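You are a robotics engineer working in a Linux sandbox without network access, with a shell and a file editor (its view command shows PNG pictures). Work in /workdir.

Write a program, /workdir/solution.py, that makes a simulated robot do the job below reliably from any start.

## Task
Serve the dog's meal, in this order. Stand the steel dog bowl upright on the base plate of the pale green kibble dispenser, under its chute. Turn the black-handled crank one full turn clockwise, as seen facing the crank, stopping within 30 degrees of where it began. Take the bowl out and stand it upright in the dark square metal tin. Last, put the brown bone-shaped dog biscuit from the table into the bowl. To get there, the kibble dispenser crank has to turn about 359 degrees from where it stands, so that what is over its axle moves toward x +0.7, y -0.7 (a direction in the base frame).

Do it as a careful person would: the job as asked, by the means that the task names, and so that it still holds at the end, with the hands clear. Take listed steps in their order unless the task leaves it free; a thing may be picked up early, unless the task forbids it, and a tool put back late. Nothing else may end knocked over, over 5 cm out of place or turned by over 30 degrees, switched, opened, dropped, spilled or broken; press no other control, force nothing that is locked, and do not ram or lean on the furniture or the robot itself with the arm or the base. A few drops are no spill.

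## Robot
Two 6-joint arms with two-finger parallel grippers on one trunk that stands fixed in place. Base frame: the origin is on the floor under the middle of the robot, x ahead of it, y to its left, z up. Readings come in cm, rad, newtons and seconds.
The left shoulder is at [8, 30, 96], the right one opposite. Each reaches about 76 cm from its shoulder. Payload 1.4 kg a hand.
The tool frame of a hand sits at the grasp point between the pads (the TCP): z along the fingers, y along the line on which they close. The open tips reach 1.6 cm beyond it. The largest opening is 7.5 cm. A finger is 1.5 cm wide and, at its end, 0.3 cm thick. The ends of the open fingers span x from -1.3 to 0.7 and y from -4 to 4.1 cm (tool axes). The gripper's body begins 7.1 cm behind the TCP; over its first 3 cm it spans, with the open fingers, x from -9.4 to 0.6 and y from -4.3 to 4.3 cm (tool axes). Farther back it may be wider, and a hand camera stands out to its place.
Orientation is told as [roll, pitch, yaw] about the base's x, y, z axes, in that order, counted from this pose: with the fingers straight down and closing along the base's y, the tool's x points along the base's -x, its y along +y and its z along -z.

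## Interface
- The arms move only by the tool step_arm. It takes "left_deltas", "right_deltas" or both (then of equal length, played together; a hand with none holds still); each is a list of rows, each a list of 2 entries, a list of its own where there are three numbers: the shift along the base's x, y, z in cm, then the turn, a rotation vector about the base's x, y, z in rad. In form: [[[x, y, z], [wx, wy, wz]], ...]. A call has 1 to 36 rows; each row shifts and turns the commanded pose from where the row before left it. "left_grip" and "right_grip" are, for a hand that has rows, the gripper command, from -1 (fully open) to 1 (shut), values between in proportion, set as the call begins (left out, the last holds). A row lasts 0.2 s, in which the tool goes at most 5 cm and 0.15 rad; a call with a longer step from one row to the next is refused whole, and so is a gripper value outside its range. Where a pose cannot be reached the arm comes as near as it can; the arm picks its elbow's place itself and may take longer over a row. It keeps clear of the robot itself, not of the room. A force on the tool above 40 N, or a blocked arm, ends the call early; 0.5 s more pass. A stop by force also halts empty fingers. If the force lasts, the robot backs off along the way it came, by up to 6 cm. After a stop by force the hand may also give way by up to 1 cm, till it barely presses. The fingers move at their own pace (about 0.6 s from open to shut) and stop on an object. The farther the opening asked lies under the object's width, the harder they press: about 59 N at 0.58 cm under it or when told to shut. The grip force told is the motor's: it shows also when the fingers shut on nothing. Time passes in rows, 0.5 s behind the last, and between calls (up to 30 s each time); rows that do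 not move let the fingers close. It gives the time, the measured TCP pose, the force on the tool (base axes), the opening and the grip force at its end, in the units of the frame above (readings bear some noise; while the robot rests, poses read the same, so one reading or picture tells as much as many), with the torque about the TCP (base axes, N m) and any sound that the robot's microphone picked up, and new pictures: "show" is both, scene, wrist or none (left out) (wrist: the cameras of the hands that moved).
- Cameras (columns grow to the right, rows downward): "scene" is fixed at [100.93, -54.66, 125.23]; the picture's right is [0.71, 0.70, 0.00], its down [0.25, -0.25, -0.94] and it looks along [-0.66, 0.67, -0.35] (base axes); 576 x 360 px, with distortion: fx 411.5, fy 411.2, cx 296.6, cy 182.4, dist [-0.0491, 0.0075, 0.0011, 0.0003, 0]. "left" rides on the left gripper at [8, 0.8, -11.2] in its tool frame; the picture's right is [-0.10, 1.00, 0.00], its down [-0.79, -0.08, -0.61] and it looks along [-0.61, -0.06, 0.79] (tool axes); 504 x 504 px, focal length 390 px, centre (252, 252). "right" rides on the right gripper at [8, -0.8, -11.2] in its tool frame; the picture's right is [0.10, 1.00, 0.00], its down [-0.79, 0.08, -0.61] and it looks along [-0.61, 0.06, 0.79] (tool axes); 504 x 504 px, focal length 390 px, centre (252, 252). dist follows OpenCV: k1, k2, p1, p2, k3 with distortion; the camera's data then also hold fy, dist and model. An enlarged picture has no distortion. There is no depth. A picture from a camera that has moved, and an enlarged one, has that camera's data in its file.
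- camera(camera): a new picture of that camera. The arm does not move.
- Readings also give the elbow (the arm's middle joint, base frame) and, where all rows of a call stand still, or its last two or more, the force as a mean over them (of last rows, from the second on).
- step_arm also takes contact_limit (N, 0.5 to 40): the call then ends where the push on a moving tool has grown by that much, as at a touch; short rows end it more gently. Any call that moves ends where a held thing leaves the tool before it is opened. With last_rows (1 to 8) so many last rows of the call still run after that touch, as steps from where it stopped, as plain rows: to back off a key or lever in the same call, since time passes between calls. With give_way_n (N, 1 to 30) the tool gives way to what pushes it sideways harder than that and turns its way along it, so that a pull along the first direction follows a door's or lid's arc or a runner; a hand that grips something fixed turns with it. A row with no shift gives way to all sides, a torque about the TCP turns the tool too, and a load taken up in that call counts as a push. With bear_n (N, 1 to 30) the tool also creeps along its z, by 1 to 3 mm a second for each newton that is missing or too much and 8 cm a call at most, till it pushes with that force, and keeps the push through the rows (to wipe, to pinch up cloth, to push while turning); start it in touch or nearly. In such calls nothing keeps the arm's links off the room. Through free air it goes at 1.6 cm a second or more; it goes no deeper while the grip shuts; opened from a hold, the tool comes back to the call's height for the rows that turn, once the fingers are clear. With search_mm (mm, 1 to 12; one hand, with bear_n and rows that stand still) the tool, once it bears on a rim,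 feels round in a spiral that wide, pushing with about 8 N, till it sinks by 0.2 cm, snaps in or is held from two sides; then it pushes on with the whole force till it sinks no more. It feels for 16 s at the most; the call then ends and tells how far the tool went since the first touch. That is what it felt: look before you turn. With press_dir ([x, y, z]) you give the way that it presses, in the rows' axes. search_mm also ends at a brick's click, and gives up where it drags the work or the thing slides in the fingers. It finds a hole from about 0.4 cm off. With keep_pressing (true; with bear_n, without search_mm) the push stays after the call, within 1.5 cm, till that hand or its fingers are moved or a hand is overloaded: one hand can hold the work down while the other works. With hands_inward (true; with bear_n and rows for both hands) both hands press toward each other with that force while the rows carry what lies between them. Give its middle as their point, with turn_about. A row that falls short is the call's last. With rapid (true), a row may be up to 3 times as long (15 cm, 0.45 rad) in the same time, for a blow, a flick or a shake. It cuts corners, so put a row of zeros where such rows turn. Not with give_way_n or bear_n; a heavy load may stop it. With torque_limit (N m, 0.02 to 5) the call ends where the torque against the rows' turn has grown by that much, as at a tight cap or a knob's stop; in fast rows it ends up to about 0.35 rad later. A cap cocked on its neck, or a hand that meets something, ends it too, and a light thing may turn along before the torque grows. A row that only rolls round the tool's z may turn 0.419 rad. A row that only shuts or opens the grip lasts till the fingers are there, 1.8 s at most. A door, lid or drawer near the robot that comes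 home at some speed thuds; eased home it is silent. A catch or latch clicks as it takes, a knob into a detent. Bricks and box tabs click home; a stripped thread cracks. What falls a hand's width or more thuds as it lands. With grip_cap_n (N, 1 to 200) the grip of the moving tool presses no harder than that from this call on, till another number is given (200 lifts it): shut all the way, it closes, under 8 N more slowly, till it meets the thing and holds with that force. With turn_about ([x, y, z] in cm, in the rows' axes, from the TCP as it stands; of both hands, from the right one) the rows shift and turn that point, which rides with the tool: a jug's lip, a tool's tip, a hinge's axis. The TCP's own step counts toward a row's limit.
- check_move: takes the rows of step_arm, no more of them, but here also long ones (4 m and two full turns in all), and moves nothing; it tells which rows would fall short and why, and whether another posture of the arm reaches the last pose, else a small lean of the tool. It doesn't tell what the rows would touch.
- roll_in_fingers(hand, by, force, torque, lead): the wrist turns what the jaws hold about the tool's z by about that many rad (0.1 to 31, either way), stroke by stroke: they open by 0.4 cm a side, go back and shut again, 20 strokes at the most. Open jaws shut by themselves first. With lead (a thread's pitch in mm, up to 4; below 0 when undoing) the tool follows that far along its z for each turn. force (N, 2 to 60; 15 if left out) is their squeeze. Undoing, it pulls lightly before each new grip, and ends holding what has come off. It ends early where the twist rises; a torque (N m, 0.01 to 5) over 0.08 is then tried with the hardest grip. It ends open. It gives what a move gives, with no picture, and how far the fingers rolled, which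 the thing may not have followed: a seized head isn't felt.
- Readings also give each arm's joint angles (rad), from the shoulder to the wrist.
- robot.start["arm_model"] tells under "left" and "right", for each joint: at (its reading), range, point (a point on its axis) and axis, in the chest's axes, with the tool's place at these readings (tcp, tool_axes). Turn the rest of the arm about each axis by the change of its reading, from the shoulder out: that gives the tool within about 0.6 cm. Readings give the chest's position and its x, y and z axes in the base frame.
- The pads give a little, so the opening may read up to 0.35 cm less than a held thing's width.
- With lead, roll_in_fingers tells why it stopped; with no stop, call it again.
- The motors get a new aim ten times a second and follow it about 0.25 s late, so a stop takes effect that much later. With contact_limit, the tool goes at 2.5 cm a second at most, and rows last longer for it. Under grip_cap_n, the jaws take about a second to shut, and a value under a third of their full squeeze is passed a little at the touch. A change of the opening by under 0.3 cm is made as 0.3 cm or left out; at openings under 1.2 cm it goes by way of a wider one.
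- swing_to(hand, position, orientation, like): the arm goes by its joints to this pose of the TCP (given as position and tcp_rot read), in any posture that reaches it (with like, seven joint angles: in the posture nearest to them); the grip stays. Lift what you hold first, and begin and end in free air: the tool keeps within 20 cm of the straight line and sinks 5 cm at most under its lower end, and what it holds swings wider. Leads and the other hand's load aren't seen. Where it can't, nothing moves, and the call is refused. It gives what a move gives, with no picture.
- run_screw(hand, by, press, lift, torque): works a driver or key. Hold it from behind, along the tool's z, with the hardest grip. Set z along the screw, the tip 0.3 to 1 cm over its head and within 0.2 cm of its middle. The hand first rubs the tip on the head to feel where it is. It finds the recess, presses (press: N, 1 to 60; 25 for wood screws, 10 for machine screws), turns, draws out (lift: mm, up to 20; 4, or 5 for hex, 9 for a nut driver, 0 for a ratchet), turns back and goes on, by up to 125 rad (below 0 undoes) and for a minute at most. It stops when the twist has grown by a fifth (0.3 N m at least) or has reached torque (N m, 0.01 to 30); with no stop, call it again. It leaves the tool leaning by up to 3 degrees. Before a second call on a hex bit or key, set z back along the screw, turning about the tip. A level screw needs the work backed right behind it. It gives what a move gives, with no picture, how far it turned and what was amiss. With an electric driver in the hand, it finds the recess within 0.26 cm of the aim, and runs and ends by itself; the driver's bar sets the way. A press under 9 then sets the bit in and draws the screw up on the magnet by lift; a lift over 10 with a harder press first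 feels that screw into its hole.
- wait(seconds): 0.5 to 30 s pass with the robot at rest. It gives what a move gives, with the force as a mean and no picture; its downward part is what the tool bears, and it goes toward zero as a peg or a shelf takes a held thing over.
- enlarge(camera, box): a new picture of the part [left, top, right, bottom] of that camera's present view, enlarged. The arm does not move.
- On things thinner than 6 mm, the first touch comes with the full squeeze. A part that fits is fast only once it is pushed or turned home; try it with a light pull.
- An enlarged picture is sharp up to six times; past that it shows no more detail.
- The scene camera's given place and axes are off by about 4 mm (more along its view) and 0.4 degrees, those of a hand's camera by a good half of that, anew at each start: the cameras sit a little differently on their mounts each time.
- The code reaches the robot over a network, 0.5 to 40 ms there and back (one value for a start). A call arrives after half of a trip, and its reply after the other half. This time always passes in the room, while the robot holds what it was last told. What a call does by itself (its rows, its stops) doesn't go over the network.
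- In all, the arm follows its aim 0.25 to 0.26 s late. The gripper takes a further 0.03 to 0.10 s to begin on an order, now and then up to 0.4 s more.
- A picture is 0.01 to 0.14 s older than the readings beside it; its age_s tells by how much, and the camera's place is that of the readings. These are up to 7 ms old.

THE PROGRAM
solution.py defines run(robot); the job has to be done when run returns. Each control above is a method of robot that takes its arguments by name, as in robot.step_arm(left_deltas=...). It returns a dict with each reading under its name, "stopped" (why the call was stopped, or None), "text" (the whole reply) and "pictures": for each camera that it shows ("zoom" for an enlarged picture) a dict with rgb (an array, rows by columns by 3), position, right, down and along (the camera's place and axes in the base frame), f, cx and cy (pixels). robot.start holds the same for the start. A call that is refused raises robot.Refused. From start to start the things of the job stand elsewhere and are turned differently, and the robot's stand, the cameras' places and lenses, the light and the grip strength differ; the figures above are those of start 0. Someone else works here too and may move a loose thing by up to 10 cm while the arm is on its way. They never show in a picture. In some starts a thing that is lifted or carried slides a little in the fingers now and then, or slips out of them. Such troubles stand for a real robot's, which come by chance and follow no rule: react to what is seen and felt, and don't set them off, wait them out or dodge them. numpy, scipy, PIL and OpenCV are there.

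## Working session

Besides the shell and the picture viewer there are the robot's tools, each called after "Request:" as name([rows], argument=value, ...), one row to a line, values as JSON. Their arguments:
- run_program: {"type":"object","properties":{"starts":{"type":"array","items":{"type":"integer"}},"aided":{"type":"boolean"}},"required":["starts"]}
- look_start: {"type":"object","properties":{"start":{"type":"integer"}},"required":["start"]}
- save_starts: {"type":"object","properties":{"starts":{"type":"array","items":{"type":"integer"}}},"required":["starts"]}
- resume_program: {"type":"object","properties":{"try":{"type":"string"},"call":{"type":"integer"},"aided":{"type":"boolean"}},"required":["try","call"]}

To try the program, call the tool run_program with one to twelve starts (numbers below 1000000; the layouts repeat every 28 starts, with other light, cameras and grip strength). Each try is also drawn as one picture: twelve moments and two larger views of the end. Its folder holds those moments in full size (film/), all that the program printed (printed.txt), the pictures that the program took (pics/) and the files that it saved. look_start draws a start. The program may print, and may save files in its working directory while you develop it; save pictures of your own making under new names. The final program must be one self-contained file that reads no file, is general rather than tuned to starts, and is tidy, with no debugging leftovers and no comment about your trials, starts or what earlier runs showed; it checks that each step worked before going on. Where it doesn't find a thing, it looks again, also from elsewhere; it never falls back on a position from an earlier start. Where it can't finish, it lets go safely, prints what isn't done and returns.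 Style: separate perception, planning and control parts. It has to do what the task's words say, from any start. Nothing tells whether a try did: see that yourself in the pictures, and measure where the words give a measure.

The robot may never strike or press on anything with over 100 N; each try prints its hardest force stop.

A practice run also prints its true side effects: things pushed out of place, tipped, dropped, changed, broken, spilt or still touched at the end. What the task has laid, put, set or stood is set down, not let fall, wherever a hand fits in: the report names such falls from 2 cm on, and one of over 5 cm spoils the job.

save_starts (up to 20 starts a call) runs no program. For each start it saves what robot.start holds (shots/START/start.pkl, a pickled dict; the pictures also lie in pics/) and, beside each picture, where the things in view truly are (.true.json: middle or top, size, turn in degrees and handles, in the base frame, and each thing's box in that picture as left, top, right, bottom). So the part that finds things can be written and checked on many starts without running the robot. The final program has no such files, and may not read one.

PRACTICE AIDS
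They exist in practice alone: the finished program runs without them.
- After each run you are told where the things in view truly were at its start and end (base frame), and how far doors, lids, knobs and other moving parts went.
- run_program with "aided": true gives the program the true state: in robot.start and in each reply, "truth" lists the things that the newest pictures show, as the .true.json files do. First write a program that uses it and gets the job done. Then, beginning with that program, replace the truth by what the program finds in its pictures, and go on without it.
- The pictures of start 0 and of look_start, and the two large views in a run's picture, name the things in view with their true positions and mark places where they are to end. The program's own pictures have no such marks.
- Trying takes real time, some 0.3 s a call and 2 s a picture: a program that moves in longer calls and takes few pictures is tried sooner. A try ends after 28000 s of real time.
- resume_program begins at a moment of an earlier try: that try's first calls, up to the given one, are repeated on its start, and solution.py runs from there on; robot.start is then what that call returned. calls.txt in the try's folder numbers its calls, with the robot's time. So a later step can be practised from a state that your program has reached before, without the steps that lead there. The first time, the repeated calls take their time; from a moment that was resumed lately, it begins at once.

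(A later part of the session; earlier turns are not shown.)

```bash
cd /workdir; cat src/p2b_world.py
```

```text
def finger_contour():
    """The edges of the fully open fingers that the hand's camera sees against the room, in the tool frame."""
    outer = np.array([(0.66, 4.08, 0.96), (0.66, 4.6, -1.29), (0.66, 5.63, -3.79)])
    inner = np.array([(-0.74, 3.75, 0.91), (-2.59, 3.75, -1.14), (-4.04, 3.75, -2.94)])
    return np.concatenate([edge_samples(line[:-1] * flip, line[1:] * flip, np.array([-0.3, 4, -2]) * flip, 0.3)
                           for flip in ((1, 1, 1), (1, -1, 1)) for line in (outer, inner)])


def bowl_contour(eye):
    """The bowl's rim, and as much of its floor's edge as shows over the rim, in the bowl's frame."""
    floor = BOWL_FLOOR.rim()
    at_rim = floor[:, 0] + (eye - floor[:, 0]) * BOWL_HEIGHT / max(eye[Z], BOWL_HEIGHT)
    return np.concatenate([BOWL.rim(), floor[np.hypot(at_rim[:, X], at_rim[:, Y]) < BOWL_RADIUS - 0.5]])


def held_bowl_contour(eye):
    """The same, finer and with the bowl's outline, for an eye that is close to it and may be level with its rim."""
    rim, outline = NEAR_BOWL.rim(), NEAR_BOWL.outline(eye)
    far = rim[:, 0, :2] @ eye[:2] < BOWL_RADIUS ** 2
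    parts = [rim[~far], outline[outline[:, 0, Z] < BOWL_HEIGHT - 0.1]]
    if eye[Z] > BOWL_HEIGHT + 0.4:
        parts += [rim[far][::2], bowl_contour(eye)[len(BOWL.top):]]
    return np.concatenate(parts)


def tin_contour(eye):
    return TIN.rim()


class World:
    """What is known of the things on the table, and how pictures bring that up to date."""
    STANDING = np.array([20, 20, 0.05, deg(0.2), deg(0.2), 1.0])  # spread of a pose round its first guess
    UNMOVED = np.array([0.4, 0.4, 0.1, deg(0.5), deg(0.5), 0.01])
    LEANING = np.array([20, 20, 1.0, deg(8), deg(8), 0.001])
    HELD = np.array([1.2, 0.2, 1.2, deg(4), deg(7), deg(4)])  # in the tool frame

    def __init__(self, start):
        self.kinematics = {side: Kinematics(start, side) for side in SIDES}
        self.calibration = Calibration(self.kinematics)
        self.given_mount = {side: inverse(read_tool(start, side)) @ camera_pose(start["pictures"][side]) for side in SIDES}
        self.mount, self.mount_shifts = dict(self.given_mount), {side: [] for side in SIDES}
        self.lens = {side: Lens(start["pictures"][side]) for side in SIDES}
        for side in SIDES:
            self.lens[side].cover_hand(self.mount[side], FULL_OPENING)
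        self.dispenser_found = False
        self.crank_angle, self.crank_sighting, self.crank_least = 0.0, 0.0, -np.pi  # angles count on over whole turns
        self.tin = self.bowl = self.biscuit = None
        self.false_biscuits = []

    @property
    def dispenser(self):
        return self.calibration.dispenser() if self.dispenser_found else None

    crank = dispenser

    def hand(self, side, opening):
        return hand_balls(opening, place(self.mount[side]))

    def arm_balls(self, side, readings):
        arm = self.calibration.true_arm(side)
        joints = arm.joints(self.calibration.true_tool(side, read_tool(readings, side)))
        return arm.balls(joints, self.hand(side, readings[side + "_width"]))

    def solids(self, *names):
        """The solids of those of the named things whose place is known."""
        axle = self.dispenser @ CRANK_AXLE @ turn(Y, self.crank_angle) if self.dispenser_found else None
        parts = {"dispenser": (self.dispenser, DISPENSER + HOPPER), "crank": (axle, CRANK),
                 "tin": (self.tin, TIN_WALLS), "bowl": (self.bowl, [BOWL]), "biscuit": (self.biscuit, [BISCUIT]),
                 "bowl walls": (self.bowl, BOWL_WALLS)}
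        return [solid.moved(parts[name][0]) for name in names if parts[name][0] is not None for solid in parts[name][1]]

    def marks(self, name):
        """Points that a picture should show for the thing to be fitted."""
        points = {"dispenser": np.vstack([PLATE.rim()[::4, 0], DISPENSER[2].rim()[::2, 0]]), "tin": TIN.rim()[::4, 0],
                  "bowl": BOWL.rim()[::3, 0], "biscuit": np.vstack([circle(4.0, BISCUIT_HEIGHT, corners=10), BISCUIT.top])}
        points["crank"] = np.vstack([points["dispenser"][::2], place(handle_root(np.arange(0, 6.2, 0.2)) @ shift(y=-4))])
        return apply(getattr(self, name), points[name])

    def forget(self, name):
        if name == "biscuit":
            self.false_biscuits.append(place(self.biscuit))
        if name in ("dispenser", "crank"):
            self.dispenser_found = False
            self.calibration.loosen_dispenser(30)
        else:
            setattr(self, name, None)

    def support_height(self, point):
        """The height of what a thing would stand on there: the plate, the tin's floor or the table."""
        for pose, half, height in ((self.dispenser, 12, PLATE_HEIGHT), (self.tin, TIN_HALF, TIN_FLOOR)):
            if pose is not None and np.abs(apply(inverse(pose), [point])[0, :2]).max() < half:
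                return TABLE_HEIGHT + height
        return TABLE_HEIGHT

    def seat(self, seat):
        return shift(*place(getattr(self, seat.thing) @ seat.offset))

    def bowl_stands_on(self, seat):
        return apart(self.bowl, self.seat(seat)) < seat.tolerance and tilt(self.bowl) < deg(3)

    # ---- cameras

    def view(self, picture, source, readings):
        """The picture with the robot masked out. A hand's picture also shows how the camera sits to the fingers."""
        view = View(picture, source)
        if source in SIDES:
            opening = readings[source + "_width"]
            if opening > FULL_OPENING - 0.1 and len(self.mount_shifts[source]) < 7:
                self.measure_mount(view)
            view.cover_hand(self.mount[source], opening)
            self.calibration.forget_play(source, self.read_of(view))
        for side in SIDES:
            if side != source:
                view.cover_balls(self.camera(view), *self.arm_balls(side, readings))
        return view

    def measure_mount(self, view):
        side, contour = view.source, finger_contour()
        fit = Fit(view, lambda x: (shift(*x.T) @ self.given_mount[side], np.eye(4)), lambda *_: contour,
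                  np.zeros(3), np.zeros(3), np.eye(3) * 0.5 ** 2, (5, 3, 2, 2))
        if fit.holds(30, 0.6):
            self.mount_shifts[side].append(fit.x)
            self.mount[side] = shift(*np.median(self.mount_shifts[side], 0)) @ self.given_mount[side]

    def camera(self, view, x=None):
        """Where the camera truly was."""
        if view.source == "scene":
            return nudged(view.read_pose, (self.calibration.x if x is None else x)[..., Calibration.SLOTS["scene"]])
        return self.calibration.true_tool(view.source, self.read_of(view), x) @ self.mount[view.source]

    def read_of(self, view):
        """The tool's pose as it was read when its camera took the picture."""
        return view.read_pose @ inverse(self.given_mount[view.source])

    def slack(self, view):
        """How far out of shape a thing may seem in this view."""
        return 0.5 if view.source == "scene" else float(np.clip(45 * self.calibration.doubt(view.source), 0.3, 1.5))

    def reaches(self, view, pose, slack):
        """Shrinking search distances in grains, from what the slack comes to at that pose."""
        widest = 1.5 * slack / max(view.ROUGHNESS, np.linalg.norm(place(pose) - place(self.camera(view))) / view.focal)
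        return np.geomspace(np.clip(widest, 6, 40), 3, 6).astype(int).tolist() + [3]

    # ---- the things

    def find_dispenser(self, view, hidden_by=("bowl",), track=False):
        """Fit the dispenser, near where it is believed to be or anywhere; this also calibrates the camera's arm."""
        belief, others = self.calibration, self.solids(*hidden_by)
        guesses = [self.dispenser] if self.dispenser_found else []
        if not track:
            for plate in search_rim(view, self.camera(view), PLATE, TABLE_HEIGHT, deg(np.arange(0, 90, 3)), self.slack(view)):
                turns = [wrap(heading(self.dispenser) - heading(plate)) / (np.pi / 2)] if self.dispenser_found else range(4)
                guesses += [plate @ turn(Z, np.round(k) * np.pi / 2) for k in turns]

        def contour(camera, pose):
            eye, parts = apply(inverse(pose), [place(camera)])[0], []
            for solid in DISPENSER:
                part = solid.outline(eye)
                parts.append(part[~hidden(eye, part[:, 0], [s for s in DISPENSER + HOPPER if s is not solid])])
            samples = np.concatenate(parts)
            return samples[~hidden(place(camera), apply(pose, samples[:, 0]), others)]

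        fits = []
        for guess in guesses:
            x, slot = belief.x.copy(), belief.SLOTS["dispenser"]
            x[slot] = *place(guess)[:2], belief.x[slot][2] + wrap(heading(guess) - belief.x[slot][2])
            fits.append(Fit(view, lambda x: (self.camera(view, x), belief.dispenser(x)), contour, x,
                            belief.x if self.dispenser_found else x, belief.covariance,
                            self.reaches(view, guess, self.slack(view) + 0.5)))
        fits = [fit for fit in fits if (fit.holds(50, 0.4) if self.dispenser_found else fit.holds(110, 0.55))]
        if fits:
            belief.take(max(fits, key=lambda fit: fit.matched))
            belief.loosen_dispenser(0.5 if view.source == "scene" else 0.05)
            self.dispenser_found = True
        return bool(fits)

    def find_crank(self, view):
        """Read the crank's angle from where its black handle shows. An unexpected angle counts only when seen twice."""
        camera, angles, scores = self.camera(view), self.crank_least + deg(np.arange(0, 360, 1.5)), []
        for pose in self.dispenser @ handle_root(angles):
            outline = HANDLE.outline(apply(inverse(pose), [place(camera)])[0])[:, 0]
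            inner, outer = (view.project(camera, apply(pose, HANDLE.middle + size * (outline - HANDLE.middle)))
                            for size in (0.6, 1.3))
            free = sample(view.free, inner) * sample(view.free, outer)
            darker = np.tanh((sample(view.brightness, outer) - sample(view.brightness, inner)) / 0.6)
            scores.append((darker * free)[sample(view.redness, inner) < 0.15].sum() / max(free.sum(), 0.7 * len(free)))
        scores = np.array(scores) - 0.15 * (np.abs(angles - self.crank_angle) > deg(45))
        if scores.max() < 0.5:
            return False
        on_peak = (scores > 0.9 * scores.max()) & (np.abs(angles - angles[scores.argmax()]) < deg(20))
        earlier, self.crank_sighting = self.crank_sighting, angles[on_peak].mean()
        if min(abs(self.crank_sighting - self.crank_angle), abs(self.crank_sighting - earlier)) > deg(35):
            return False
        self.crank_angle = self.crank_sighting
        return True

    def expect_crank(self, angle):
        """Take note of a push that should have turned the crank on to that angle."""
        self.crank_least = self.crank_angle - deg(60)
        self.crank_angle = self.crank_sighting = angle

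    def fit_thing(self, view, own_contour, guess, spread, hidden_by, slack):
        """Fit a loose thing's pose, and the calibration with it."""
        belief, others = self.calibration, self.solids(*hidden_by)
        mean = np.r_[belief.x, np.zeros(6)]
        covariance = np.diag(np.r_[belief.x * 0, spread ** 2])
        covariance[:-6, :-6] = belief.covariance

        def contour(camera, pose):
            samples = own_contour(place(inverse(pose) @ camera))
            return samples[~hidden(place(camera), apply(pose, samples[:, 0]), others)]

        return Fit(view, lambda x: (self.camera(view, x), nudged(guess, x[..., -6:])), contour,
                   mean, mean, covariance, self.reaches(view, guess, slack))

    def find_tin(self, view, hidden_by=("dispenser", "bowl"), least=60):
        guesses = search_rim(view, self.camera(view), TIN, TABLE_HEIGHT, deg(np.arange(0, 90, 3)), self.slack(view), 3)
        fits = [self.fit_thing(view, tin_contour, guess, self.STANDING, hidden_by, self.slack(view) + 0.3)
                for guess in guesses + ([] if self.tin is None else [self.tin])]
        fits = [fit for fit in fits if fit.holds(least) and self.free_of_dispenser(fit.pose, 16)
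                and self.share(view, fit, block(8, 8, 0, TIN_HEIGHT), (view.redness < 0.14) & (view.brightness < 5)) > 0.7
                and self.share(view, fit, block(11.5, 11.5, 0, TIN_HEIGHT), view.redness > 0.14) > 0.5]
        if fits:
            self.tin = max(fits, key=lambda fit: fit.matched).pose
        return bool(fits)

    def free_of_dispenser(self, pose, half):
        return self.dispenser is None or np.abs(place(inverse(self.dispenser) @ pose)[:2]).max() > half

    @staticmethod
    def share(view, fit, solid, mask):
        """The share of the solid's top edge, placed as in the fit, that lies on the mask."""
        pixels = view.project(fit.camera, apply(fit.pose, solid.rim()[:, 0]))
        free = sample(view.free, pixels)
        return (sample(mask.astype(np.float32), pixels) * free).sum() / max(free.sum(), 10)

    def find_bowl(self, view):
        """Fit the bowl standing on the table, the plate or the tin; near its last place it may also lean on an edge."""
        guesses = search_rim(view, self.camera(view), BOWL, TABLE_HEIGHT + TIN_FLOOR, [0.0], self.slack(view) + 0.2, 3)
        guesses += [] if self.bowl is None else [self.bowl]
        guesses = [shift(*place(guess)[:2], self.support_height(place(guess))) for guess in guesses]

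        def near(pose, distance):
            return self.bowl is not None and apart(pose, self.bowl) < distance

        def fitted(guess, spread):
            return self.fit_thing(view, bowl_contour, guess, spread, ["dispenser"], self.slack(view) + 0.4)

        fits = [fitted(guess, self.STANDING) for guess in guesses]
        fits = [fit for fit in fits if fit.holds(32) or near(fit.pose, 3) and fit.holds(26, 0.5)]
        most = max([fit.matched for fit in fits], default=0)
        leaning = [fitted(guess, self.LEANING) for guess in guesses if near(guess, 12)]
        fits += [fit for fit in leaning if fit.holds(max(40, 1.2 * most)) and tilt(fit.pose) > deg(3)]
        if fits:
            self.take_bowl(max(fits, key=lambda fit: fit.matched))
        return bool(fits)

    def confirm_bowl(self, view):
        """Whether the bowl is still where it was, from as little as a short piece of its rim."""
        fit = self.fit_thing(view, bowl_contour, self.bowl, self.UNMOVED, ["dispenser"], 0.7)
        if fit.holds(12, 0.55):
            self.take_bowl(fit)
        return fit.holds(12, 0.55)

    def take_bowl(self, fit):
        self.calibration.take(fit)
        self.bowl = fit.pose

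    def find_held_bowl(self, view, taken, last):
        """The tool's pose in the frame of the bowl that it holds; since it was last seen, the bowl may have slid down."""
        def scene(x):
            return self.mount[view.source], nudged(np.eye(4), x) @ inverse(taken)

        def fitted(guess):
            return Fit(view, scene, lambda camera, pose: held_bowl_contour(place(inverse(pose) @ camera)),
                       guess, np.zeros(6), np.diag(self.HELD ** 2), (9, 7, 5, 4, 3, 3))

        def merit(fit):
            return fit.matched - 0.5 * (fit.seen - fit.matched + fit.surprise)

        best = fitted(difference(np.eye(4), inverse(last) @ taken))
        if not best.holds(45, 0.8):
            slides, swings = combinations(last[Z, 3] - taken[Z, 3] + np.array([0.7, 1.4, 2.1, 2.8]), deg([-14, -7, 0, 7, 14]))
            fits = [fitted(np.r_[-slide * taken[Z, :3], 0, swing, 0]) for slide, swing in zip(slides, swings)]
            lower = [fit for fit in fits if inverse(fit.pose)[Z, 3] > last[Z, 3] + 0.5 and merit(fit) > merit(best) + 4]
            best = max(lower, key=merit, default=best)
        self._best = best
        return inverse(best.pose) if best.holds(14, 0.5) else last

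    def find_biscuit(self, view, least=0.78):
        """Look for the biscuit within the arms' reach. Where it was sought in vain before, only a close view counts."""
        camera, others = self.camera(view), self.solids("dispenser", "bowl", "tin")
        others = [solid for solid in others if solid.top[0, 2] > TABLE_HEIGHT + 2]

        def allowed(point):
            in_reach = min(np.linalg.norm((point - arm.base)[:2]) for arm in self.kinematics.values()) < 70
            doubted = any(np.linalg.norm(point - earlier) < 4 for earlier in self.false_biscuits)
            close = np.linalg.norm(point - place(camera)) < 36
            return in_reach and (close or not doubted) and not hidden(place(camera), point[None], others)[0]

        pose, score = search_bone(view, camera, TABLE_HEIGHT, allowed)
        if score < least - 0.05 * (view.source == "scene"):
            return False
        height = self.support_height(place(pose))
        self.biscuit = pose if height == TABLE_HEIGHT else search_bone(view, camera, height, allowed)[0]
        return True

    def shows_biscuit_in_bowl(self, view):
        """Whether a patch inside the rim is much lighter and yellower than the kibble, however the biscuit lies."""
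        span = np.arange(-BOWL_RADIUS, BOWL_RADIUS, 0.1)
        x, y = np.meshgrid(span, span)
        pixels = view.project(self.camera(view), apply(self.bowl, np.stack([x, y, np.full_like(x, BOWL_HEIGHT)], -1)))
        red, green, blue = (sample(channel, pixels) for channel in cv2.split(view.rgb.astype(np.float32)))
        food = (np.hypot(x, y) < BOWL_RADIUS - 0.5) & (sample(view.free, pixels) > 0.99) & (sample(view.redness, pixels) > 0.25)
        if food.sum() < 150:
            return False
        tan = cv2.morphologyEx((red - blue) * food, cv2.MORPH_OPEN, np.ones((4, 4), np.uint8))
        light = (tan > min(1.5 * np.median((red - blue)[food]), 50)) & (green - blue > 0.46 * (red - blue))
        return light.sum() > 120


def hidden(eye, points, solids):
    covered = np.zeros(eye.shape[:-1] + points.shape[-2:-1], bool)
    for solid in solids:
        covered |= solid.hides(eye, points)
    return covered


def read_tool(readings, side):
    pose = shift(*readings[side + "_position"])
    pose[:3, :3] = Rotation.from_euler("xyz", readings[side + "_tcp_rot"]).as_matrix() @ np.diag([-1.0, 1.0, -1.0])
    return pose
```

```bash
cd /workdir; cat src/p3_planning.py
```

```text
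# ======================================================================================================================
# Planning
# ======================================================================================================================

WALL_SLANT = np.arctan2(BOWL_RADIUS - BOWL_FOOT_RADIUS, BOWL_HEIGHT)
RIM_OPENING, RIM_RELEASE, RIM_DEPTH, RIM_APPROACH, CARRY_GAP = 3.0, 2.4, 1.7, 4.6, 2.8
FORK_OPENING, FORK_DEPTH, FORK_APPROACH, HANDLE_IN_FORK = 2.9, 3.2, 7.0, np.array([-0.8, 0, -0.3])
PINCH_APPROACH, DROP_HEIGHTS = 7.0, (0.8, 1.5)
BOWL_BALLS = np.vstack([np.c_[circle(BOWL_RADIUS - 0.3, BOWL_HEIGHT - 0.3, corners=24), np.full(24, 0.3)],
                        np.c_[circle(BOWL_FOOT_RADIUS - 0.2, -0.4, corners=24), np.full(24, 0.3)]])  # low, as it droops

# A move of the bowl by one arm: the tool's pose in the bowl's frame, gripping and clear of the rim, and the bowl's goal.
Transfer = namedtuple("Transfer", "risk side grip approach goal")

# A way to pinch the biscuit: the hand's turn to it, the openings for taking it and for letting go, and its own risk.
Pinch = namedtuple("Pinch", "turn opening release risk")
PINCHES = (Pinch(0.0, 4.8, 3.5, 0.0), Pinch(np.pi / 2, FULL_OPENING, 6.5, 1.5))  # across the bone, and end to end

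# A move of the biscuit by one arm: the tool's poses for taking it and for laying it into the bowl.
Delivery = namedtuple("Delivery", "risk side pinch pick drop")


def between(a, b, count):
    return a + np.linspace(0, 1, count)[:, None] * (b - a)


def route(start, goal, clearance, scale, margin):
    """The shortest way found through at most two waypoints that keeps the margin, or as much as its ends have.

    Near a tight end the room has to widen like a funnel, steeply if that can be had. It works in any coordinates:
    clearance rates a stack of them, and scale turns their steps into about centimetres.
    """
    def length(way):
        return np.linalg.norm(np.diff(way, axis=0) * scale, axis=1).sum()

    end_room = np.minimum(clearance(np.array([start, goal])), margin) - 0.05

    def is_clear(way, funnel):
        points = np.concatenate([between(a, b, int(length([a, b]) / 1.2) + 2) for a, b in zip(way, way[1:])])
        from_ends = np.linalg.norm((points[:, None] - [start, goal]) * scale, axis=-1)
        return np.all(clearance(points) >= np.minimum(margin, (end_room + funnel * from_ends).min(1)))

    random = np.random.default_rng(0)
    for funnel in (0.25, 0.05):
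        if is_clear([start, goal], funnel):
            return [start, goal]
        for spread, count in itertools.product((3, 7, 14), (1, 2)):
            shares = np.sort(random.uniform(size=(300, count, 1)) ** 2, 1)
            shares[::2] = 1 - shares[::2, ::-1]
            waypoints = start + shares * (goal - start) + random.normal(size=(300, count, len(start))) * spread / scale
            waypoints = waypoints[(clearance(waypoints) >= margin).all(1)]
            for way in sorted(([start, *middle, goal] for middle in waypoints), key=length)[:40]:
                if is_clear(way, funnel):
                    return way
    return None


def rim_grip(bearing, lean, flip, depth=RIM_DEPTH):
    """Tool pose in the bowl's frame for a pinch on the wall, the fingers leaning along the rim."""
    on_wall = turn(Z, bearing) @ shift(BOWL_RADIUS - 0.05, 0, BOWL_HEIGHT) @ turn(Y, WALL_SLANT) @ shift(z=-depth)
    centred = shift(1.05 + 1.9 * lean)  # the fingers widen to one side; the middle of what touches faces the bowl's axis
    return on_wall @ turn(Z, flip * np.pi / 2) @ STRAIGHT_DOWN @ centred @ turn(Y, lean)


def fork(angle, flip, lean):
    """Tool pose in the dispenser's frame with the handle loosely between the fingers, one ahead of it and one behind."""
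    return handle_root(angle) @ shift(y=-FORK_DEPTH) @ turn(X, -lean) @ turn(Y, angle + flip * np.pi) \
        @ turn(X, -np.pi / 2) @ shift(*-HANDLE_IN_FORK)


def on_fingertips(lean):
    """Tool pose with the fingertips standing on the origin; they close along its y axis."""
    return shift(z=np.abs(np.sin(lean))) @ STRAIGHT_DOWN @ turn(Y, lean) @ shift(0.3, 0, -FINGERTIP)


def raised(pose, height):
    return shift(z=height) @ pose


def upright(coordinates):
    """A level pose from x, y, z and heading."""
    x, y, z, angle = np.moveaxis(coordinates, -1, 0)
    return shift(x, y, z) @ turn(Z, angle)


class Planner:
    """Finds reachable, collision-free poses and ways for one arm in the room as it is known now."""
    ROUND_BOWL = ("dispenser", "crank", "tin", "biscuit")
    JOINT_SCALE = np.array([45.0, 40.0, 30.0, 22.0, 16.0, 10.0])

    def __init__(self, world, side, readings):
        self.world, self.side, self.arm = world, side, world.calibration.true_arm(side)
        self.now = self.arm.joints(world.calibration.true_tool(side, read_tool(readings, side)))
        self.opening = readings[side + "_width"]
        self.other_arm = world.arm_balls(other_side(side), readings)

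    def obstacles(self):
        return self.world.solids("bowl", *self.ROUND_BOWL) + ([UNSEEN_DISPENSER] if self.world.dispenser is None else [])

    def clearance(self, joints, solids, opening=FULL_OPENING, floor=TABLE_HEIGHT, with_other_arm=True):
        """Least distance of the arm from the solids, the table and the robot; negative where a joint would run out."""
        middles, radii = self.arm.balls(joints, self.world.hand(self.side, opening))
        distance = np.minimum(middles[..., 2] - floor, ROOM_HALF_WIDTH - np.abs(middles[..., 1]))
        for solid in solids + [BEAM]:
            distance = np.minimum(distance, solid.distance(middles))
        upper_arm = self.arm.base + np.linspace(0, 0.6, 4)[:, None] * (middles[..., :1, :] - self.arm.base)
        own = np.linalg.norm(middles[..., 5:, None, :] - upper_arm[..., None, :, :], axis=-1).min(-1) - 5.5
        distance[..., 5:] = np.minimum(distance[..., 5:], own)
        if with_other_arm:
            apart = cdist(middles.reshape(-1, 3), self.other_arm[0]) - self.other_arm[1] - 2
            distance = np.minimum(distance, apart.min(1).reshape(distance.shape))
        return np.minimum((distance - radii).min(-1), 60 * self.arm.leeway(joints))

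    def room_at(self, tools, solids, opening, **options):
        """Clearance at each tool pose of a stack."""
        joints = self.arm.joints(tools)
        room = np.full(joints.shape[:-1], -9.0)
        reached = self.arm.leeway(joints) > 0
        if reached.any():
            room[reached] = self.clearance(joints[reached], solids, opening, **options)
        return room

    def effort(self, tools):
        return np.linalg.norm((self.arm.joints(tools) - self.now) * self.JOINT_SCALE, axis=-1)

    def free_way(self, tool):
        """Legs of tool poses that lead there by the joints, or None. A tight end gets a short last leg of its own."""
        solids, margin = self.obstacles(), 3.0

        def clearance(joints):
            return self.clearance(joints, solids, self.opening, CRUISE_FLOOR)

        way = route(self.now, self.arm.joints(tool), clearance, self.JOINT_SCALE, margin)
        if way is None:
            return None
        last = np.linalg.norm((way[-2] - way[-1]) * self.JOINT_SCALE)
        if clearance(way[-1][None])[0] < margin and last > 10:
            way.insert(-1, way[-1] + (way[-2] - way[-1]) * 7 / last)
        return [self.arm.tool(between(a, b, 30)) for a, b in zip(way, way[1:])]

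    def rest_pose(self):
        outward = np.sign(self.arm.base[1])
        return shift(27, self.arm.base[1] + 4 * outward, 100) @ turn(Z, 0.19 * outward) @ turn(Y, -deg(12)) @ STRAIGHT_DOWN

    def lookouts(self, points, hidden_by, distances, off_vertical, avoid=(), aims=None):
        """Tool poses from which the camera sees the most of the points, best first, each with what it sees."""
        aims = points.mean(0)[None] if aims is None else aims
        aim, bearing, slant, roll, distance = combinations(
            range(len(aims)), deg([-50, -25, 0, 25, 50]), deg(off_vertical), deg([-80, -40, 0, 40, 80]), distances)
        aim = aims[aim]
        bearing = bearing + np.arctan2(aim[:, 1] - self.arm.base[1], aim[:, 0] - self.arm.base[0])
        cameras = shift(*aim.T) @ turn(Z, bearing) @ turn(Y, -slant) @ STRAIGHT_DOWN @ turn(Z, roll + np.pi / 2) \
            @ shift(z=-distance) @ turn(X, -deg(17))
        tools = cameras @ inverse(self.world.mount[self.side])
        usable = self.room_at(tools, self.obstacles(), FULL_OPENING, floor=CRUISE_FLOOR) > 3.5
        for earlier in avoid:
            usable &= np.linalg.norm(place(cameras) - place(earlier @ self.world.mount[self.side]), axis=1) > 8
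        if not usable.any():
            return []
        tools, cameras, lens = tools[usable], cameras[usable], self.world.lens[self.side]
        sight = np.linalg.norm(points - place(cameras)[:, None], axis=-1)
        seen = (sample(lens.free, lens.project(cameras, points)) > 0.99) & (sight < 1.4 * max(distances))
        seen &= ~hidden(place(cameras), points, self.world.solids(*hidden_by) + [BEAM])
        merit = seen.sum(1) / max(seen.sum(1).max(), 1) - self.effort(tools) / 400 - distance[usable] / 300
        return [(tools[i], seen[i]) for i in np.argsort(-merit)[:8] if seen[i].any()]

    def risk_at(self, stages, solids, **options):
        """How tight it is to pass through stages of (tool poses, opening): 0 if roomy, infinite if impossible."""
        room = np.min([self.room_at(tools, solids + [BEAM_GUARD], opening, with_other_arm=False, **options)
                       for tools, opening in stages], 0)
        leeway = np.min([self.arm.leeway(self.arm.joints(tools)) for tools, _ in stages], 0)
        return np.where(room > 0.5, np.maximum(2 - room, 0) ** 2 / 2 + 1.5 * np.maximum(1 - leeway / 0.3, 0) ** 2, np.inf)

    def lifted(self, bowl):
        """The bowl held level above that pose, high enough to leave it."""
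        in_tin = self.world.tin is not None and np.abs(place(inverse(self.world.tin) @ bowl)[..., :2]).max() < TIN_HALF + 5
        return shift(*np.moveaxis(place(bowl)[..., :2], -1, 0), TABLE_HEIGHT + (TIN_HEIGHT if in_tin else PLATE_HEIGHT)
                     + CARRY_GAP) @ turn(Z, heading(bowl))

    def bowl_transfers(self, bowl, goal, inset=0.0):
        """For each lean and flip of the hand the easiest pinch that serves at both places, best first."""
        lean, flip = combinations(deg(np.arange(-60, 1, 5)), [-1, 1])
        bearings, solids = deg(np.arange(0, 360, 5)), self.world.solids(*self.ROUND_BOWL)
        grips, approaches = (rim_grip(bearings, lean[:, None], flip[:, None], RIM_DEPTH - rise) for rise in (0, RIM_APPROACH))
        goals = goal @ shift(-inset * np.cos(bearings), -inset * np.sin(bearings))
        at_start, at_goal = (self.risk_at([(end @ grips, opening), (end @ approaches, opening), (self.lifted(end) @ grips, 1.0)],
                                          solids) for end, opening in ((bowl, RIM_OPENING), (goals, RIM_RELEASE)))
        swing = wrap(bearings - bearings[:, None])
        transfers = []
        for i in range(len(lean)):
            risk = at_start[i, :, None] + at_goal[i] + 0.4 * swing ** 2 + ((lean[i] + deg(20)) / deg(40)) ** 2
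            j, k = np.unravel_index(np.argmin(risk), risk.shape)
            if np.isfinite(risk[j, k]) and abs(swing[j, k]) < deg(120):
                transfers.append(Transfer(risk[j, k], self.side, grips[i, j], approaches[i, j], goals[k] @ turn(Z, swing[j, k])))
        return sorted(transfers, key=lambda transfer: transfer.risk)

    def carry_way(self, bowl, goal, tool_in_bowl):
        """Level poses of the held bowl, a short move apart, that bring it from above one pose to above another; or None."""
        solids, bowl, goal = self.world.solids(*self.ROUND_BOWL), self.lifted(bowl), self.lifted(goal)

        def clearance(coordinates):
            bowls = upright(coordinates)
            middles = apply(bowls, BOWL_BALLS[:, :3])
            room = np.min([middles[..., 2] - TABLE_HEIGHT] + [solid.distance(middles) for solid in solids + [BEAM]], 0)
            return np.minimum((room - BOWL_BALLS[:, 3]).min(-1), self.room_at(bowls @ tool_in_bowl, solids, 1.0))

        start = np.r_[place(bowl), heading(bowl)]
        end = np.r_[place(goal), start[3] + wrap(heading(goal) - start[3])]
        scale = np.array([1, 1, 2, 12])
        way = route(start, end, clearance, scale, 1.8)
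        if way is None:
            return None
        legs = [between(a, b, int(np.linalg.norm((b - a) * scale) / 5.5) + 2)[1:] for a, b in zip(way, way[1:])]
        return upright(np.vstack([start, *legs]))

    def levelling_grip(self, seen, taken, bowls):
        """The grip to reckon with after the bowl has slid: level as far as the arm has room to, and else held higher."""
        slant = difference(seen, taken)[3:] * (1, 1, 0)
        grips = np.array([shift(z=BOWL_FOOT_RADIUS * share * np.linalg.norm(slant))
                          @ nudged(np.eye(4), np.r_[0, 0, 0, share * slant]) @ seen for share in (0, 0.5, 1)])
        room = self.room_at(bowls @ grips[:, None], self.world.solids(*self.ROUND_BOWL), 1.0).min(1)
        return grips[np.argmax(np.minimum(room, 0.5) - (0, 0.05, 0.1))]

    def crank_stroke(self, remaining):
        """The fork that takes the crank farthest of the remaining way: how far, with which flip and lean; or None."""
        lean, flip = combinations(deg([8, 0, 16, 24]), [0, 1])
        wanted = remaining if remaining < deg(200) else np.pi
        travel = np.r_[-deg(5), np.linspace(0, wanted, 19), wanted + deg(12)]
        tools = self.world.dispenser @ fork(self.world.crank_angle + travel, flip[:, None], lean[:, None])
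        solids = self.world.solids("dispenser", "tin", "bowl")
        withdrawn = self.world.dispenser @ shift(y=-FORK_APPROACH) @ inverse(self.world.dispenser) @ tools
        fits = self.room_at(tools, solids, FORK_OPENING, with_other_arm=False) > 1.0
        fits &= self.arm.leeway(self.arm.joints(tools)) > deg(6)
        ends = self.room_at(withdrawn, solids, FULL_OPENING, with_other_arm=False) > 1.0
        usable = np.cumprod(fits, 1)[:, 2:] * ends[:, 1:-1] * ends[:, 1:2]
        lengths = (usable * travel[1:-1]).max(1)
        best = np.argmax(lengths - np.abs(lean - deg(8)))
        return (lengths[best], flip[best], lean[best]) if lengths[best] > 0 else None

    def easiest_stands(self, spots, leans, opening, things):
        """For each lean the easiest of the spots to stand the fingertips on, the higher the worse: tool poses and risks."""
        tools = spots @ on_fingertips(leans[:, None])
        stages = [(raised(tools, share * PINCH_APPROACH), opening) for share in (0, 0.5, 1)]
        risk = self.risk_at(stages, self.world.solids(*things), floor=TABLE_HEIGHT - 3)
        risk += self.effort(tools) / 100 + 1.5 * (place(spots)[:, Z] - place(spots)[:, Z].min())
        return tools[np.arange(len(leans)), risk.argmin(1)], risk.min(1)

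    def delivery(self, pinch):
        """The easiest way to bring the biscuit into the bowl with that pinch, leaning alike at both places."""
        leans = deg(np.arange(-50, 31, 5))
        picks, pick_risk = self.easiest_stands(self.world.biscuit @ turn(Z, pinch.turn + deg([0, 180])), leans, pinch.opening,
                                               ("dispenser", "crank", "tin", "bowl"))
        yaw, along, height = combinations(deg(np.arange(0, 360, 12)), [-2.2, -1.1, 0, 1.1], DROP_HEIGHTS)
        drops, drop_risk = self.easiest_stands(self.world.bowl @ turn(Z, yaw) @ shift(along, 0, height), leans, pinch.release,
                                               ("dispenser", "crank", "tin", "bowl walls"))
        risk = (pick_risk + (leans / deg(45)) ** 2)[:, None] + drop_risk + ((leans - leans[:, None]) / deg(25)) ** 2
        i, j = np.unravel_index(np.argmin(risk), risk.shape)
        return Delivery(risk[i, j] + pinch.risk, self.side, pinch, picks[i], drops[j])


def plan_delivery(planners, in_use, tried):
    """The best delivery of the biscuit, or None; what has been tried in vain counts as riskier."""
    def risk(delivery):
        return delivery.risk + (delivery.side != in_use) + tried.count((delivery.side, delivery.pinch))

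    best = min((planner.delivery(pinch) for planner in planners for pinch in PINCHES), key=risk)
    return best if np.isfinite(best.risk) else None


def plan_bowl_move(world, planners, seat, spare_place, in_use):
    """The ways for one arm to bring the bowl to its seat, or else to a place on the table where it can be taken anew.

    Returns the transfers, best first, and whether they end on the seat.
    """
    def risk(transfers):
        return transfers[0].risk + 0.4 * (transfers[0].side != in_use) if transfers else np.inf

    def easiest(bowl, goal, inset=0.0):
        return min((planner.bowl_transfers(bowl, goal, inset) for planner in planners), key=risk)

    best = easiest(world.bowl, world.seat(seat), seat.inset)
    least, direct = risk(best), True
    solids = world.solids(*Planner.ROUND_BOWL)
    for dx, dy in [(0, 0), (0, -6), (0, 6), (-6, 0), (6, 0), (-6, -6), (-6, 6), (0, -12), (0, 12)]:
        spot, detour = shift(*place(spare_place)[:2] + (dx, dy), TABLE_HEIGHT), 2.0 + np.hypot(dx, dy) / 6
        room = min(solid.distance(apply(spot, BOWL_BALLS[:, :3] * (1, 1, 0) + (0, 0, 0.5))).min() for solid in solids)
        if detour + 0.5 < least and room > 2 and apart(spot, world.bowl) > 12:
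            first = easiest(world.bowl, spot)
            total = detour + risk(first) + risk(easiest(spot, world.seat(seat), seat.inset))
            if total < least:
                best, least, direct = first, total, False
    return best, direct
```

```bash
cd /workdir; cat src/p4_control.py; cat dev/devtail.py
```

```text
# ======================================================================================================================
# Control
# ======================================================================================================================


class Setback(Exception):
    """A step did not go as planned; it may be tried again after a fresh look."""


def in_rows(step):
    """A step cut into equal, gentle rows."""
    count = int(max(np.linalg.norm(step[:3]) / 1.5, np.linalg.norm(step[3:]) / 0.13)) + 1
    return [step / count] * count


class Link:
    """The robot, with its latest readings."""

    def __init__(self, robot):
        self.robot, self.readings = robot, dict(robot.start)

    def call(self, name, **arguments):
        try:
            reply = getattr(self.robot, name)(**arguments)
        except self.robot.Refused as refusal:
            raise Setback(f"the robot refused {name}: {refusal}") from refusal
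        self.readings.update(reply)
        return reply


class Arm:
    """Moves one arm through true tool poses, allowing for the errors that the calibration has found."""
    ROW_TIME, ROWS_PER_CALL = 0.2, 36
    CRANK_STEP, MOST_LEAD = deg(13), 6.0

    def __init__(self, link, world, side):
        self.link, self.world, self.side = link, world, side

    @property
    def tool(self):
        return self.world.calibration.true_tool(self.side, read_tool(self.link.readings, self.side))

    @property
    def opening(self):
        return self.link.readings[self.side + "_width"]

    def planner(self):
        return Planner(self.world, self.side, self.link.readings)

    def as_read(self, tools):
        """What the motors read when the tool truly has these poses."""
        return self.world.kinematics[self.side].tool(self.world.calibration.read_joints(self.side, tools))

    def play(self, steps, **options):
        """Send rows of (shift, turn). Returns why the robot stopped early, or None."""
        for first in range(0, len(steps), self.ROWS_PER_CALL):
            rows = [[list(map(float, step[:3])), list(map(float, step[3:]))] for step in steps[first:first + self.ROWS_PER_CALL]]
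            stopped = self.link.call("step_arm", **{self.side + "_deltas": rows}, **options)["stopped"]
            if stopped:
                return stopped
        return None

    def rows(self, tools, speed):
        """Rows that lead from the present reading through the poses, starting and ending gently."""
        poses = [read_tool(self.link.readings, self.side), *self.as_read(tools)]
        steps = np.array([difference(a, b) for a, b in zip(poses, poses[1:])])
        times = np.maximum(np.linalg.norm(steps[:, :3], axis=1) / speed,
                           np.linalg.norm(steps[:, 3:], axis=1) / min(0.62, speed / 22)) + 1e-6
        clock = np.r_[0, np.cumsum(times)]
        count = int(np.ceil(clock[-1] / self.ROW_TIME))
        pace = np.array([0.3, 0.7] + [1.0] * (count - 2) + [0.7, 0.3] if count > 2 else [1.0] * count)
        marks = np.r_[0, np.cumsum(pace)] / pace.sum() * clock[-1]
        index = np.clip(np.searchsorted(clock, marks) - 1, 0, len(steps) - 1)
        stations = [nudged(poses[i], steps[i] * (mark - clock[i]) / times[i]) for i, mark in zip(index, marks)]
        return [difference(a, b) for a, b in zip(stations, stations[1:])]

    def follow(self, tools, speed, **options):
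        stopped = self.play(self.rows(tools, speed), **options)
        if stopped:
            raise Setback(f"the {self.side} arm was stopped: {stopped}")

    def move(self, tool, speed=8.0, **options):
        self.follow(tool[None], speed, **options)

    def settle(self, tool, within=0.2, tries=2):
        """Take up what friction and sag have left of a move."""
        for _ in range(tries):
            left = difference(self.tool, tool)
            if np.linalg.norm(left[:3]) < within and np.linalg.norm(left[3:]) < deg(1):
                return
            self.move(tool, 4.0)

    def reach(self, tool, speed=8.0, within=0.4):
        self.move(tool, speed)
        self.settle(tool, within)

    def travel(self, tool, speed=20.0):
        """Go there by a planned way; False if there is none."""
        legs = self.planner().free_way(tool)
        for leg in legs or []:
            self.follow(leg, speed)
        return bool(legs)

    def lower(self, tool, above, beyond=0.0, speed=4.0):
        """Go down from above to a pose, and that much beyond so as to rest on what is there. Returns how far short it stays.

        Friction takes up part of a move that reverses the joints, so only the second one tells whether the way is free.
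        """
        way = place(above) - place(tool)
        near = shift(*1.5 * way / way[Z]) @ tool
        self.move(near, 2 * speed)
        self.settle(near, tries=1)
        if place(self.tool)[Z] - place(near)[Z] < 1.0:
            self.settle(near, tries=1)
            self.move(raised(tool, -beyond), speed)
            if place(self.tool)[Z] - place(tool)[Z] > 0.4:
                self.move(raised(tool, -beyond / 2), speed)
        return place(self.tool)[Z] - place(tool)[Z]

    def push_round(self, axle, forks, angle, end):
        """Push a crank's handle on to the end angle, and return the angle reached; forks(angle) is the tool's pose.

        The arm is soft, so its command runs ahead along the tangent by as much as the last step fell short.
        """
        command, lead, stalls = self.tool, 0.0, 0
        for _ in range(60):
            aim = min(angle + self.CRANK_STEP, end)
            tangent = (axle @ turn(Y, aim))[:3, :3] @ (0, 0, -1)
            wanted = shift(*lead * tangent) @ forks(aim)
            if self.play(in_rows(difference(self.as_read(command), self.as_read(wanted)))):
                command = self.tool
                break
            command, handle = wanted, apply(inverse(axle) @ self.tool, [HANDLE_IN_FORK])[0]
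            gain = wrap(np.arctan2(-handle[2], handle[0]) - angle)
            angle += gain
            lead = np.clip((place(command) - place(self.tool)) @ tangent, 0, self.MOST_LEAD)
            stalls = stalls + 1 if lead == self.MOST_LEAD and gain < deg(1) else 0
            if angle > end - deg(4) or stalls > 3:
                break
        self.play(in_rows(difference(self.as_read(command), self.as_read(self.tool))))
        return angle

    def set_fingers(self, opening, force=200):
        if abs(self.opening - opening) < 0.15:
            return
        self.play([np.zeros(6)] * 2, **{self.side + "_grip": float(1 - 2 * opening / FULL_OPENING)}, grip_cap_n=force)
        for _ in range(4):
            before = self.opening
            self.play([np.zeros(6)])
            if abs(self.opening - before) < 0.05:
                return

    def look(self):
        picture = self.link.call("camera", camera=self.side)["pictures"][self.side]
        return self.world.view(picture, self.side, self.link.readings)



import pickle as _pk, time as _time
np.set_printoptions(precision=2,suppress=True,linewidth=200)
def tdict(l): return {t['name']+('_top' if 'top' in t else ''):t for t in l}
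import builtins as _b
_TF=open('trace.txt','w')
def print(*a):
    _b.print(*a,file=_TF,flush=True)
    if str(a[0]).startswith(('Setback','Not done','The meal')): _b.print(f'[{_N[0]}]',*[str(x)[:400] for x in a])
_T={}; _N=[0]; _LOG=[]; _CUR={}
_call=Link.call
def _c(self,name,**k):
    if not _T and self.robot.start.get('truth'): _T.update(tdict(self.robot.start['truth']))
    r=_call(self,name,**k); _N[0]+=1; _CUR['link']=self
    _T.update(tdict(r.get('truth') or []))
    if r.get('stopped'): print(f'  [{_N[0]}] STOP',r['stopped'])
    for l in r['text'].split('\n'):
        if 'sound' in l or 'hear' in l: print(f'  [{_N[0]}]',l[:150])
    return r
Link.call=_c
def _tp(k):
    if k=='dispenser':
        if 'kibble dispenser crank' not in _T or 'kibble dispenser stand_top' not in _T: return None
        a=np.array(_T['kibble dispenser crank']['axis'],float); a/=np.linalg.norm(a); o=np.array(_T['kibble dispenser stand_top']['top'])+3*a
        return shift(o[0],o[1],75)@turn(Z,np.arctan2(a[1],a[0])-np.pi/2)
    t=_T.get({'bowl':'dog food bowl','tin':'brownie tray','biscuit':'dog biscuit'}[k])
    return t and shift(*t['centre'][:2],t['foot_top_z'][0])@turn(Z,deg(t['yaw']))
def _desc(w,k):
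    if k=='crank': return f"{np.degrees(w.crank_angle):.0f} true {_T.get('kibble dispenser crank',{}).get('now')}"
    p=getattr(w,k); t=_tp(k); s=f'{place(p).round(1)} {np.degrees(heading(p)):.0f}'
    if t is not None:
        per={'dispenser':2*np.pi,'tin':np.pi/2,'biscuit':np.pi,'bowl':1e-6}[k]
        s+=f' err {(place(p)-place(t)).round(1)} {np.degrees(wrap(heading(p)-heading(t),per)):.0f}'
    return s
_view=World.view
def _v(self,picture,source,readings):
    _LOG.append(dict(n=_N[0],source=source,picture=picture,readings={k:v for k,v in readings.items() if k not in('pictures','text')},truth=dict(_T),
        state=_pk.dumps({k:v for k,v in self.__dict__.items() if k not in('lens','kinematics','calibration','_best')}),cal=(self.calibration.x.copy(),self.calibration.covariance.copy(),dict(self.calibration.last_seen_from))))
    return _view(self,picture,source,readings)
World.view=_v
def _wrapf(n):
    f=getattr(World,n)
    def g(self,view,*a,**k):
        r=f(self,view,*a,**k); t=n.split('_')[-1]
        if n=='find_held_bowl':
            b=_T.get('dog food bowl',{}); tool=self.calibration.true_tool(view.source,self.read_of(view)); p=tool@inverse(r); ff=self._best
            print(f'  [{_N[0]}] held','NOT SEEN' if r is a[1] else '',f'w {_CUR["link"].readings[view.source+"_width"]} slide {r[2,3]-a[0][2,3]:.1f} rot {np.degrees(ff.x[3:]).round()} {ff.matched}/{ff.seen} tilt {np.degrees(tilt(p)):.0f} true',b.get('tilt'),b.get('centre'),'err',(apply(p,[(0,0,2.8)])[0]-b['centre']).round(1) if b else ''); return r
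        if r is False and t!=_CUR.get('name') and n.startswith('find') and t!='crank': return r
        if not(n=='find_dispenser' and k.get('track')): print(f'  [{_N[0]}] {view.source} {n}',_desc(self,t) if r is True or r is np.True_ else r if r is not False else '-')
        return r
    setattr(World,n,g)
for _n in [n for n in dir(World) if n.startswith(('find_','confirm_'))]: _wrapf(_n)
def _trace(cls,n,fmt=None):
    f=getattr(cls,n)
    def g(self,*a,**k):
        r=f(self,*a,**k)
        print(f'[{_N[0]}] {n}',fmt(self,r,*a) if fmt else r); return r
    setattr(cls,n,g)
_trace(Arm,'lower',lambda s,r,t,*a:f'{s.side} short {r:.2f} off {difference(t,s.tool)[:3]} F {s.link.readings[s.side+"_force"]}')
_sf=Arm.set_fingers
def _s(self,o,*a):
    _sf(self,o,*a)
    if o==0: print(f'[{_N[0]}] shut -> {self.opening}')
Arm.set_fingers=_s
_trace(Arm,'push_round',lambda s,r,*a:f'{np.degrees(a[2]):.0f} -> {np.degrees(a[3]):.0f}: {np.degrees(r):.0f}')
def _d(t): return f"{t.side} risk {t.risk:.1f} lean {np.degrees(np.arccos(-t.grip[2,2])):.0f} brg {np.degrees(np.arctan2(t.grip[1,3],t.grip[0,3]))%360:.0f} sw {np.degrees(heading(t.goal)):.0f}"
_trace(Job,'plan_bowl',lambda s,r,*a:_d(r[0][0])+('' if r[1] else ' SPOT'))
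_trace(Planner,'crank_stroke',lambda s,r,*a:r and f'{np.degrees(r[0]):.0f} flip {r[1]} lean {np.degrees(r[2]):.0f}')
_trace(Job,'plan_biscuit',lambda s,r,*a:r and f'{r.side} turn {r.pinch.turn:.1f} risk {r.risk:.1f} leans {np.degrees(np.arccos(-r.pick[2,2])):.0f} {np.degrees(np.arccos(-r.drop[2,2])):.0f}')
_trace(World,'shows_biscuit_in_bowl')
_att=Job.attempt
def _a(action,*a):
    def g(*a):
        try: return action(*a)
        except Setback: raise
        except Exception:
            import traceback; print('Setback EXC',traceback.format_exc()[-900:]); raise
    return _att(g,*a)
Job.attempt=staticmethod(_a)
_move=Arm.move
def _m(self,tool,*a,**k):
    _move(self,tool,*a,**k); d=difference(tool,self.tool)[:3]
    if np.linalg.norm(d)>2.3: print(f'     [{_N[0]}] lag {d} w {self.opening}')
Arm.move=_m
_read=Scout.read
def _r(self,view,name=None):
    _CUR['name']=name; return _read(self,view,name)
Scout.read=_r
_run=run
def run(robot):
    t=_time.process_time()
    try: _run(robot)
    finally:
        _pk.dump((_LOG,{k:v for k,v in robot.start.items()}),open('log.pkl','wb')); print('cpu',round(_time.process_time()-t))
```

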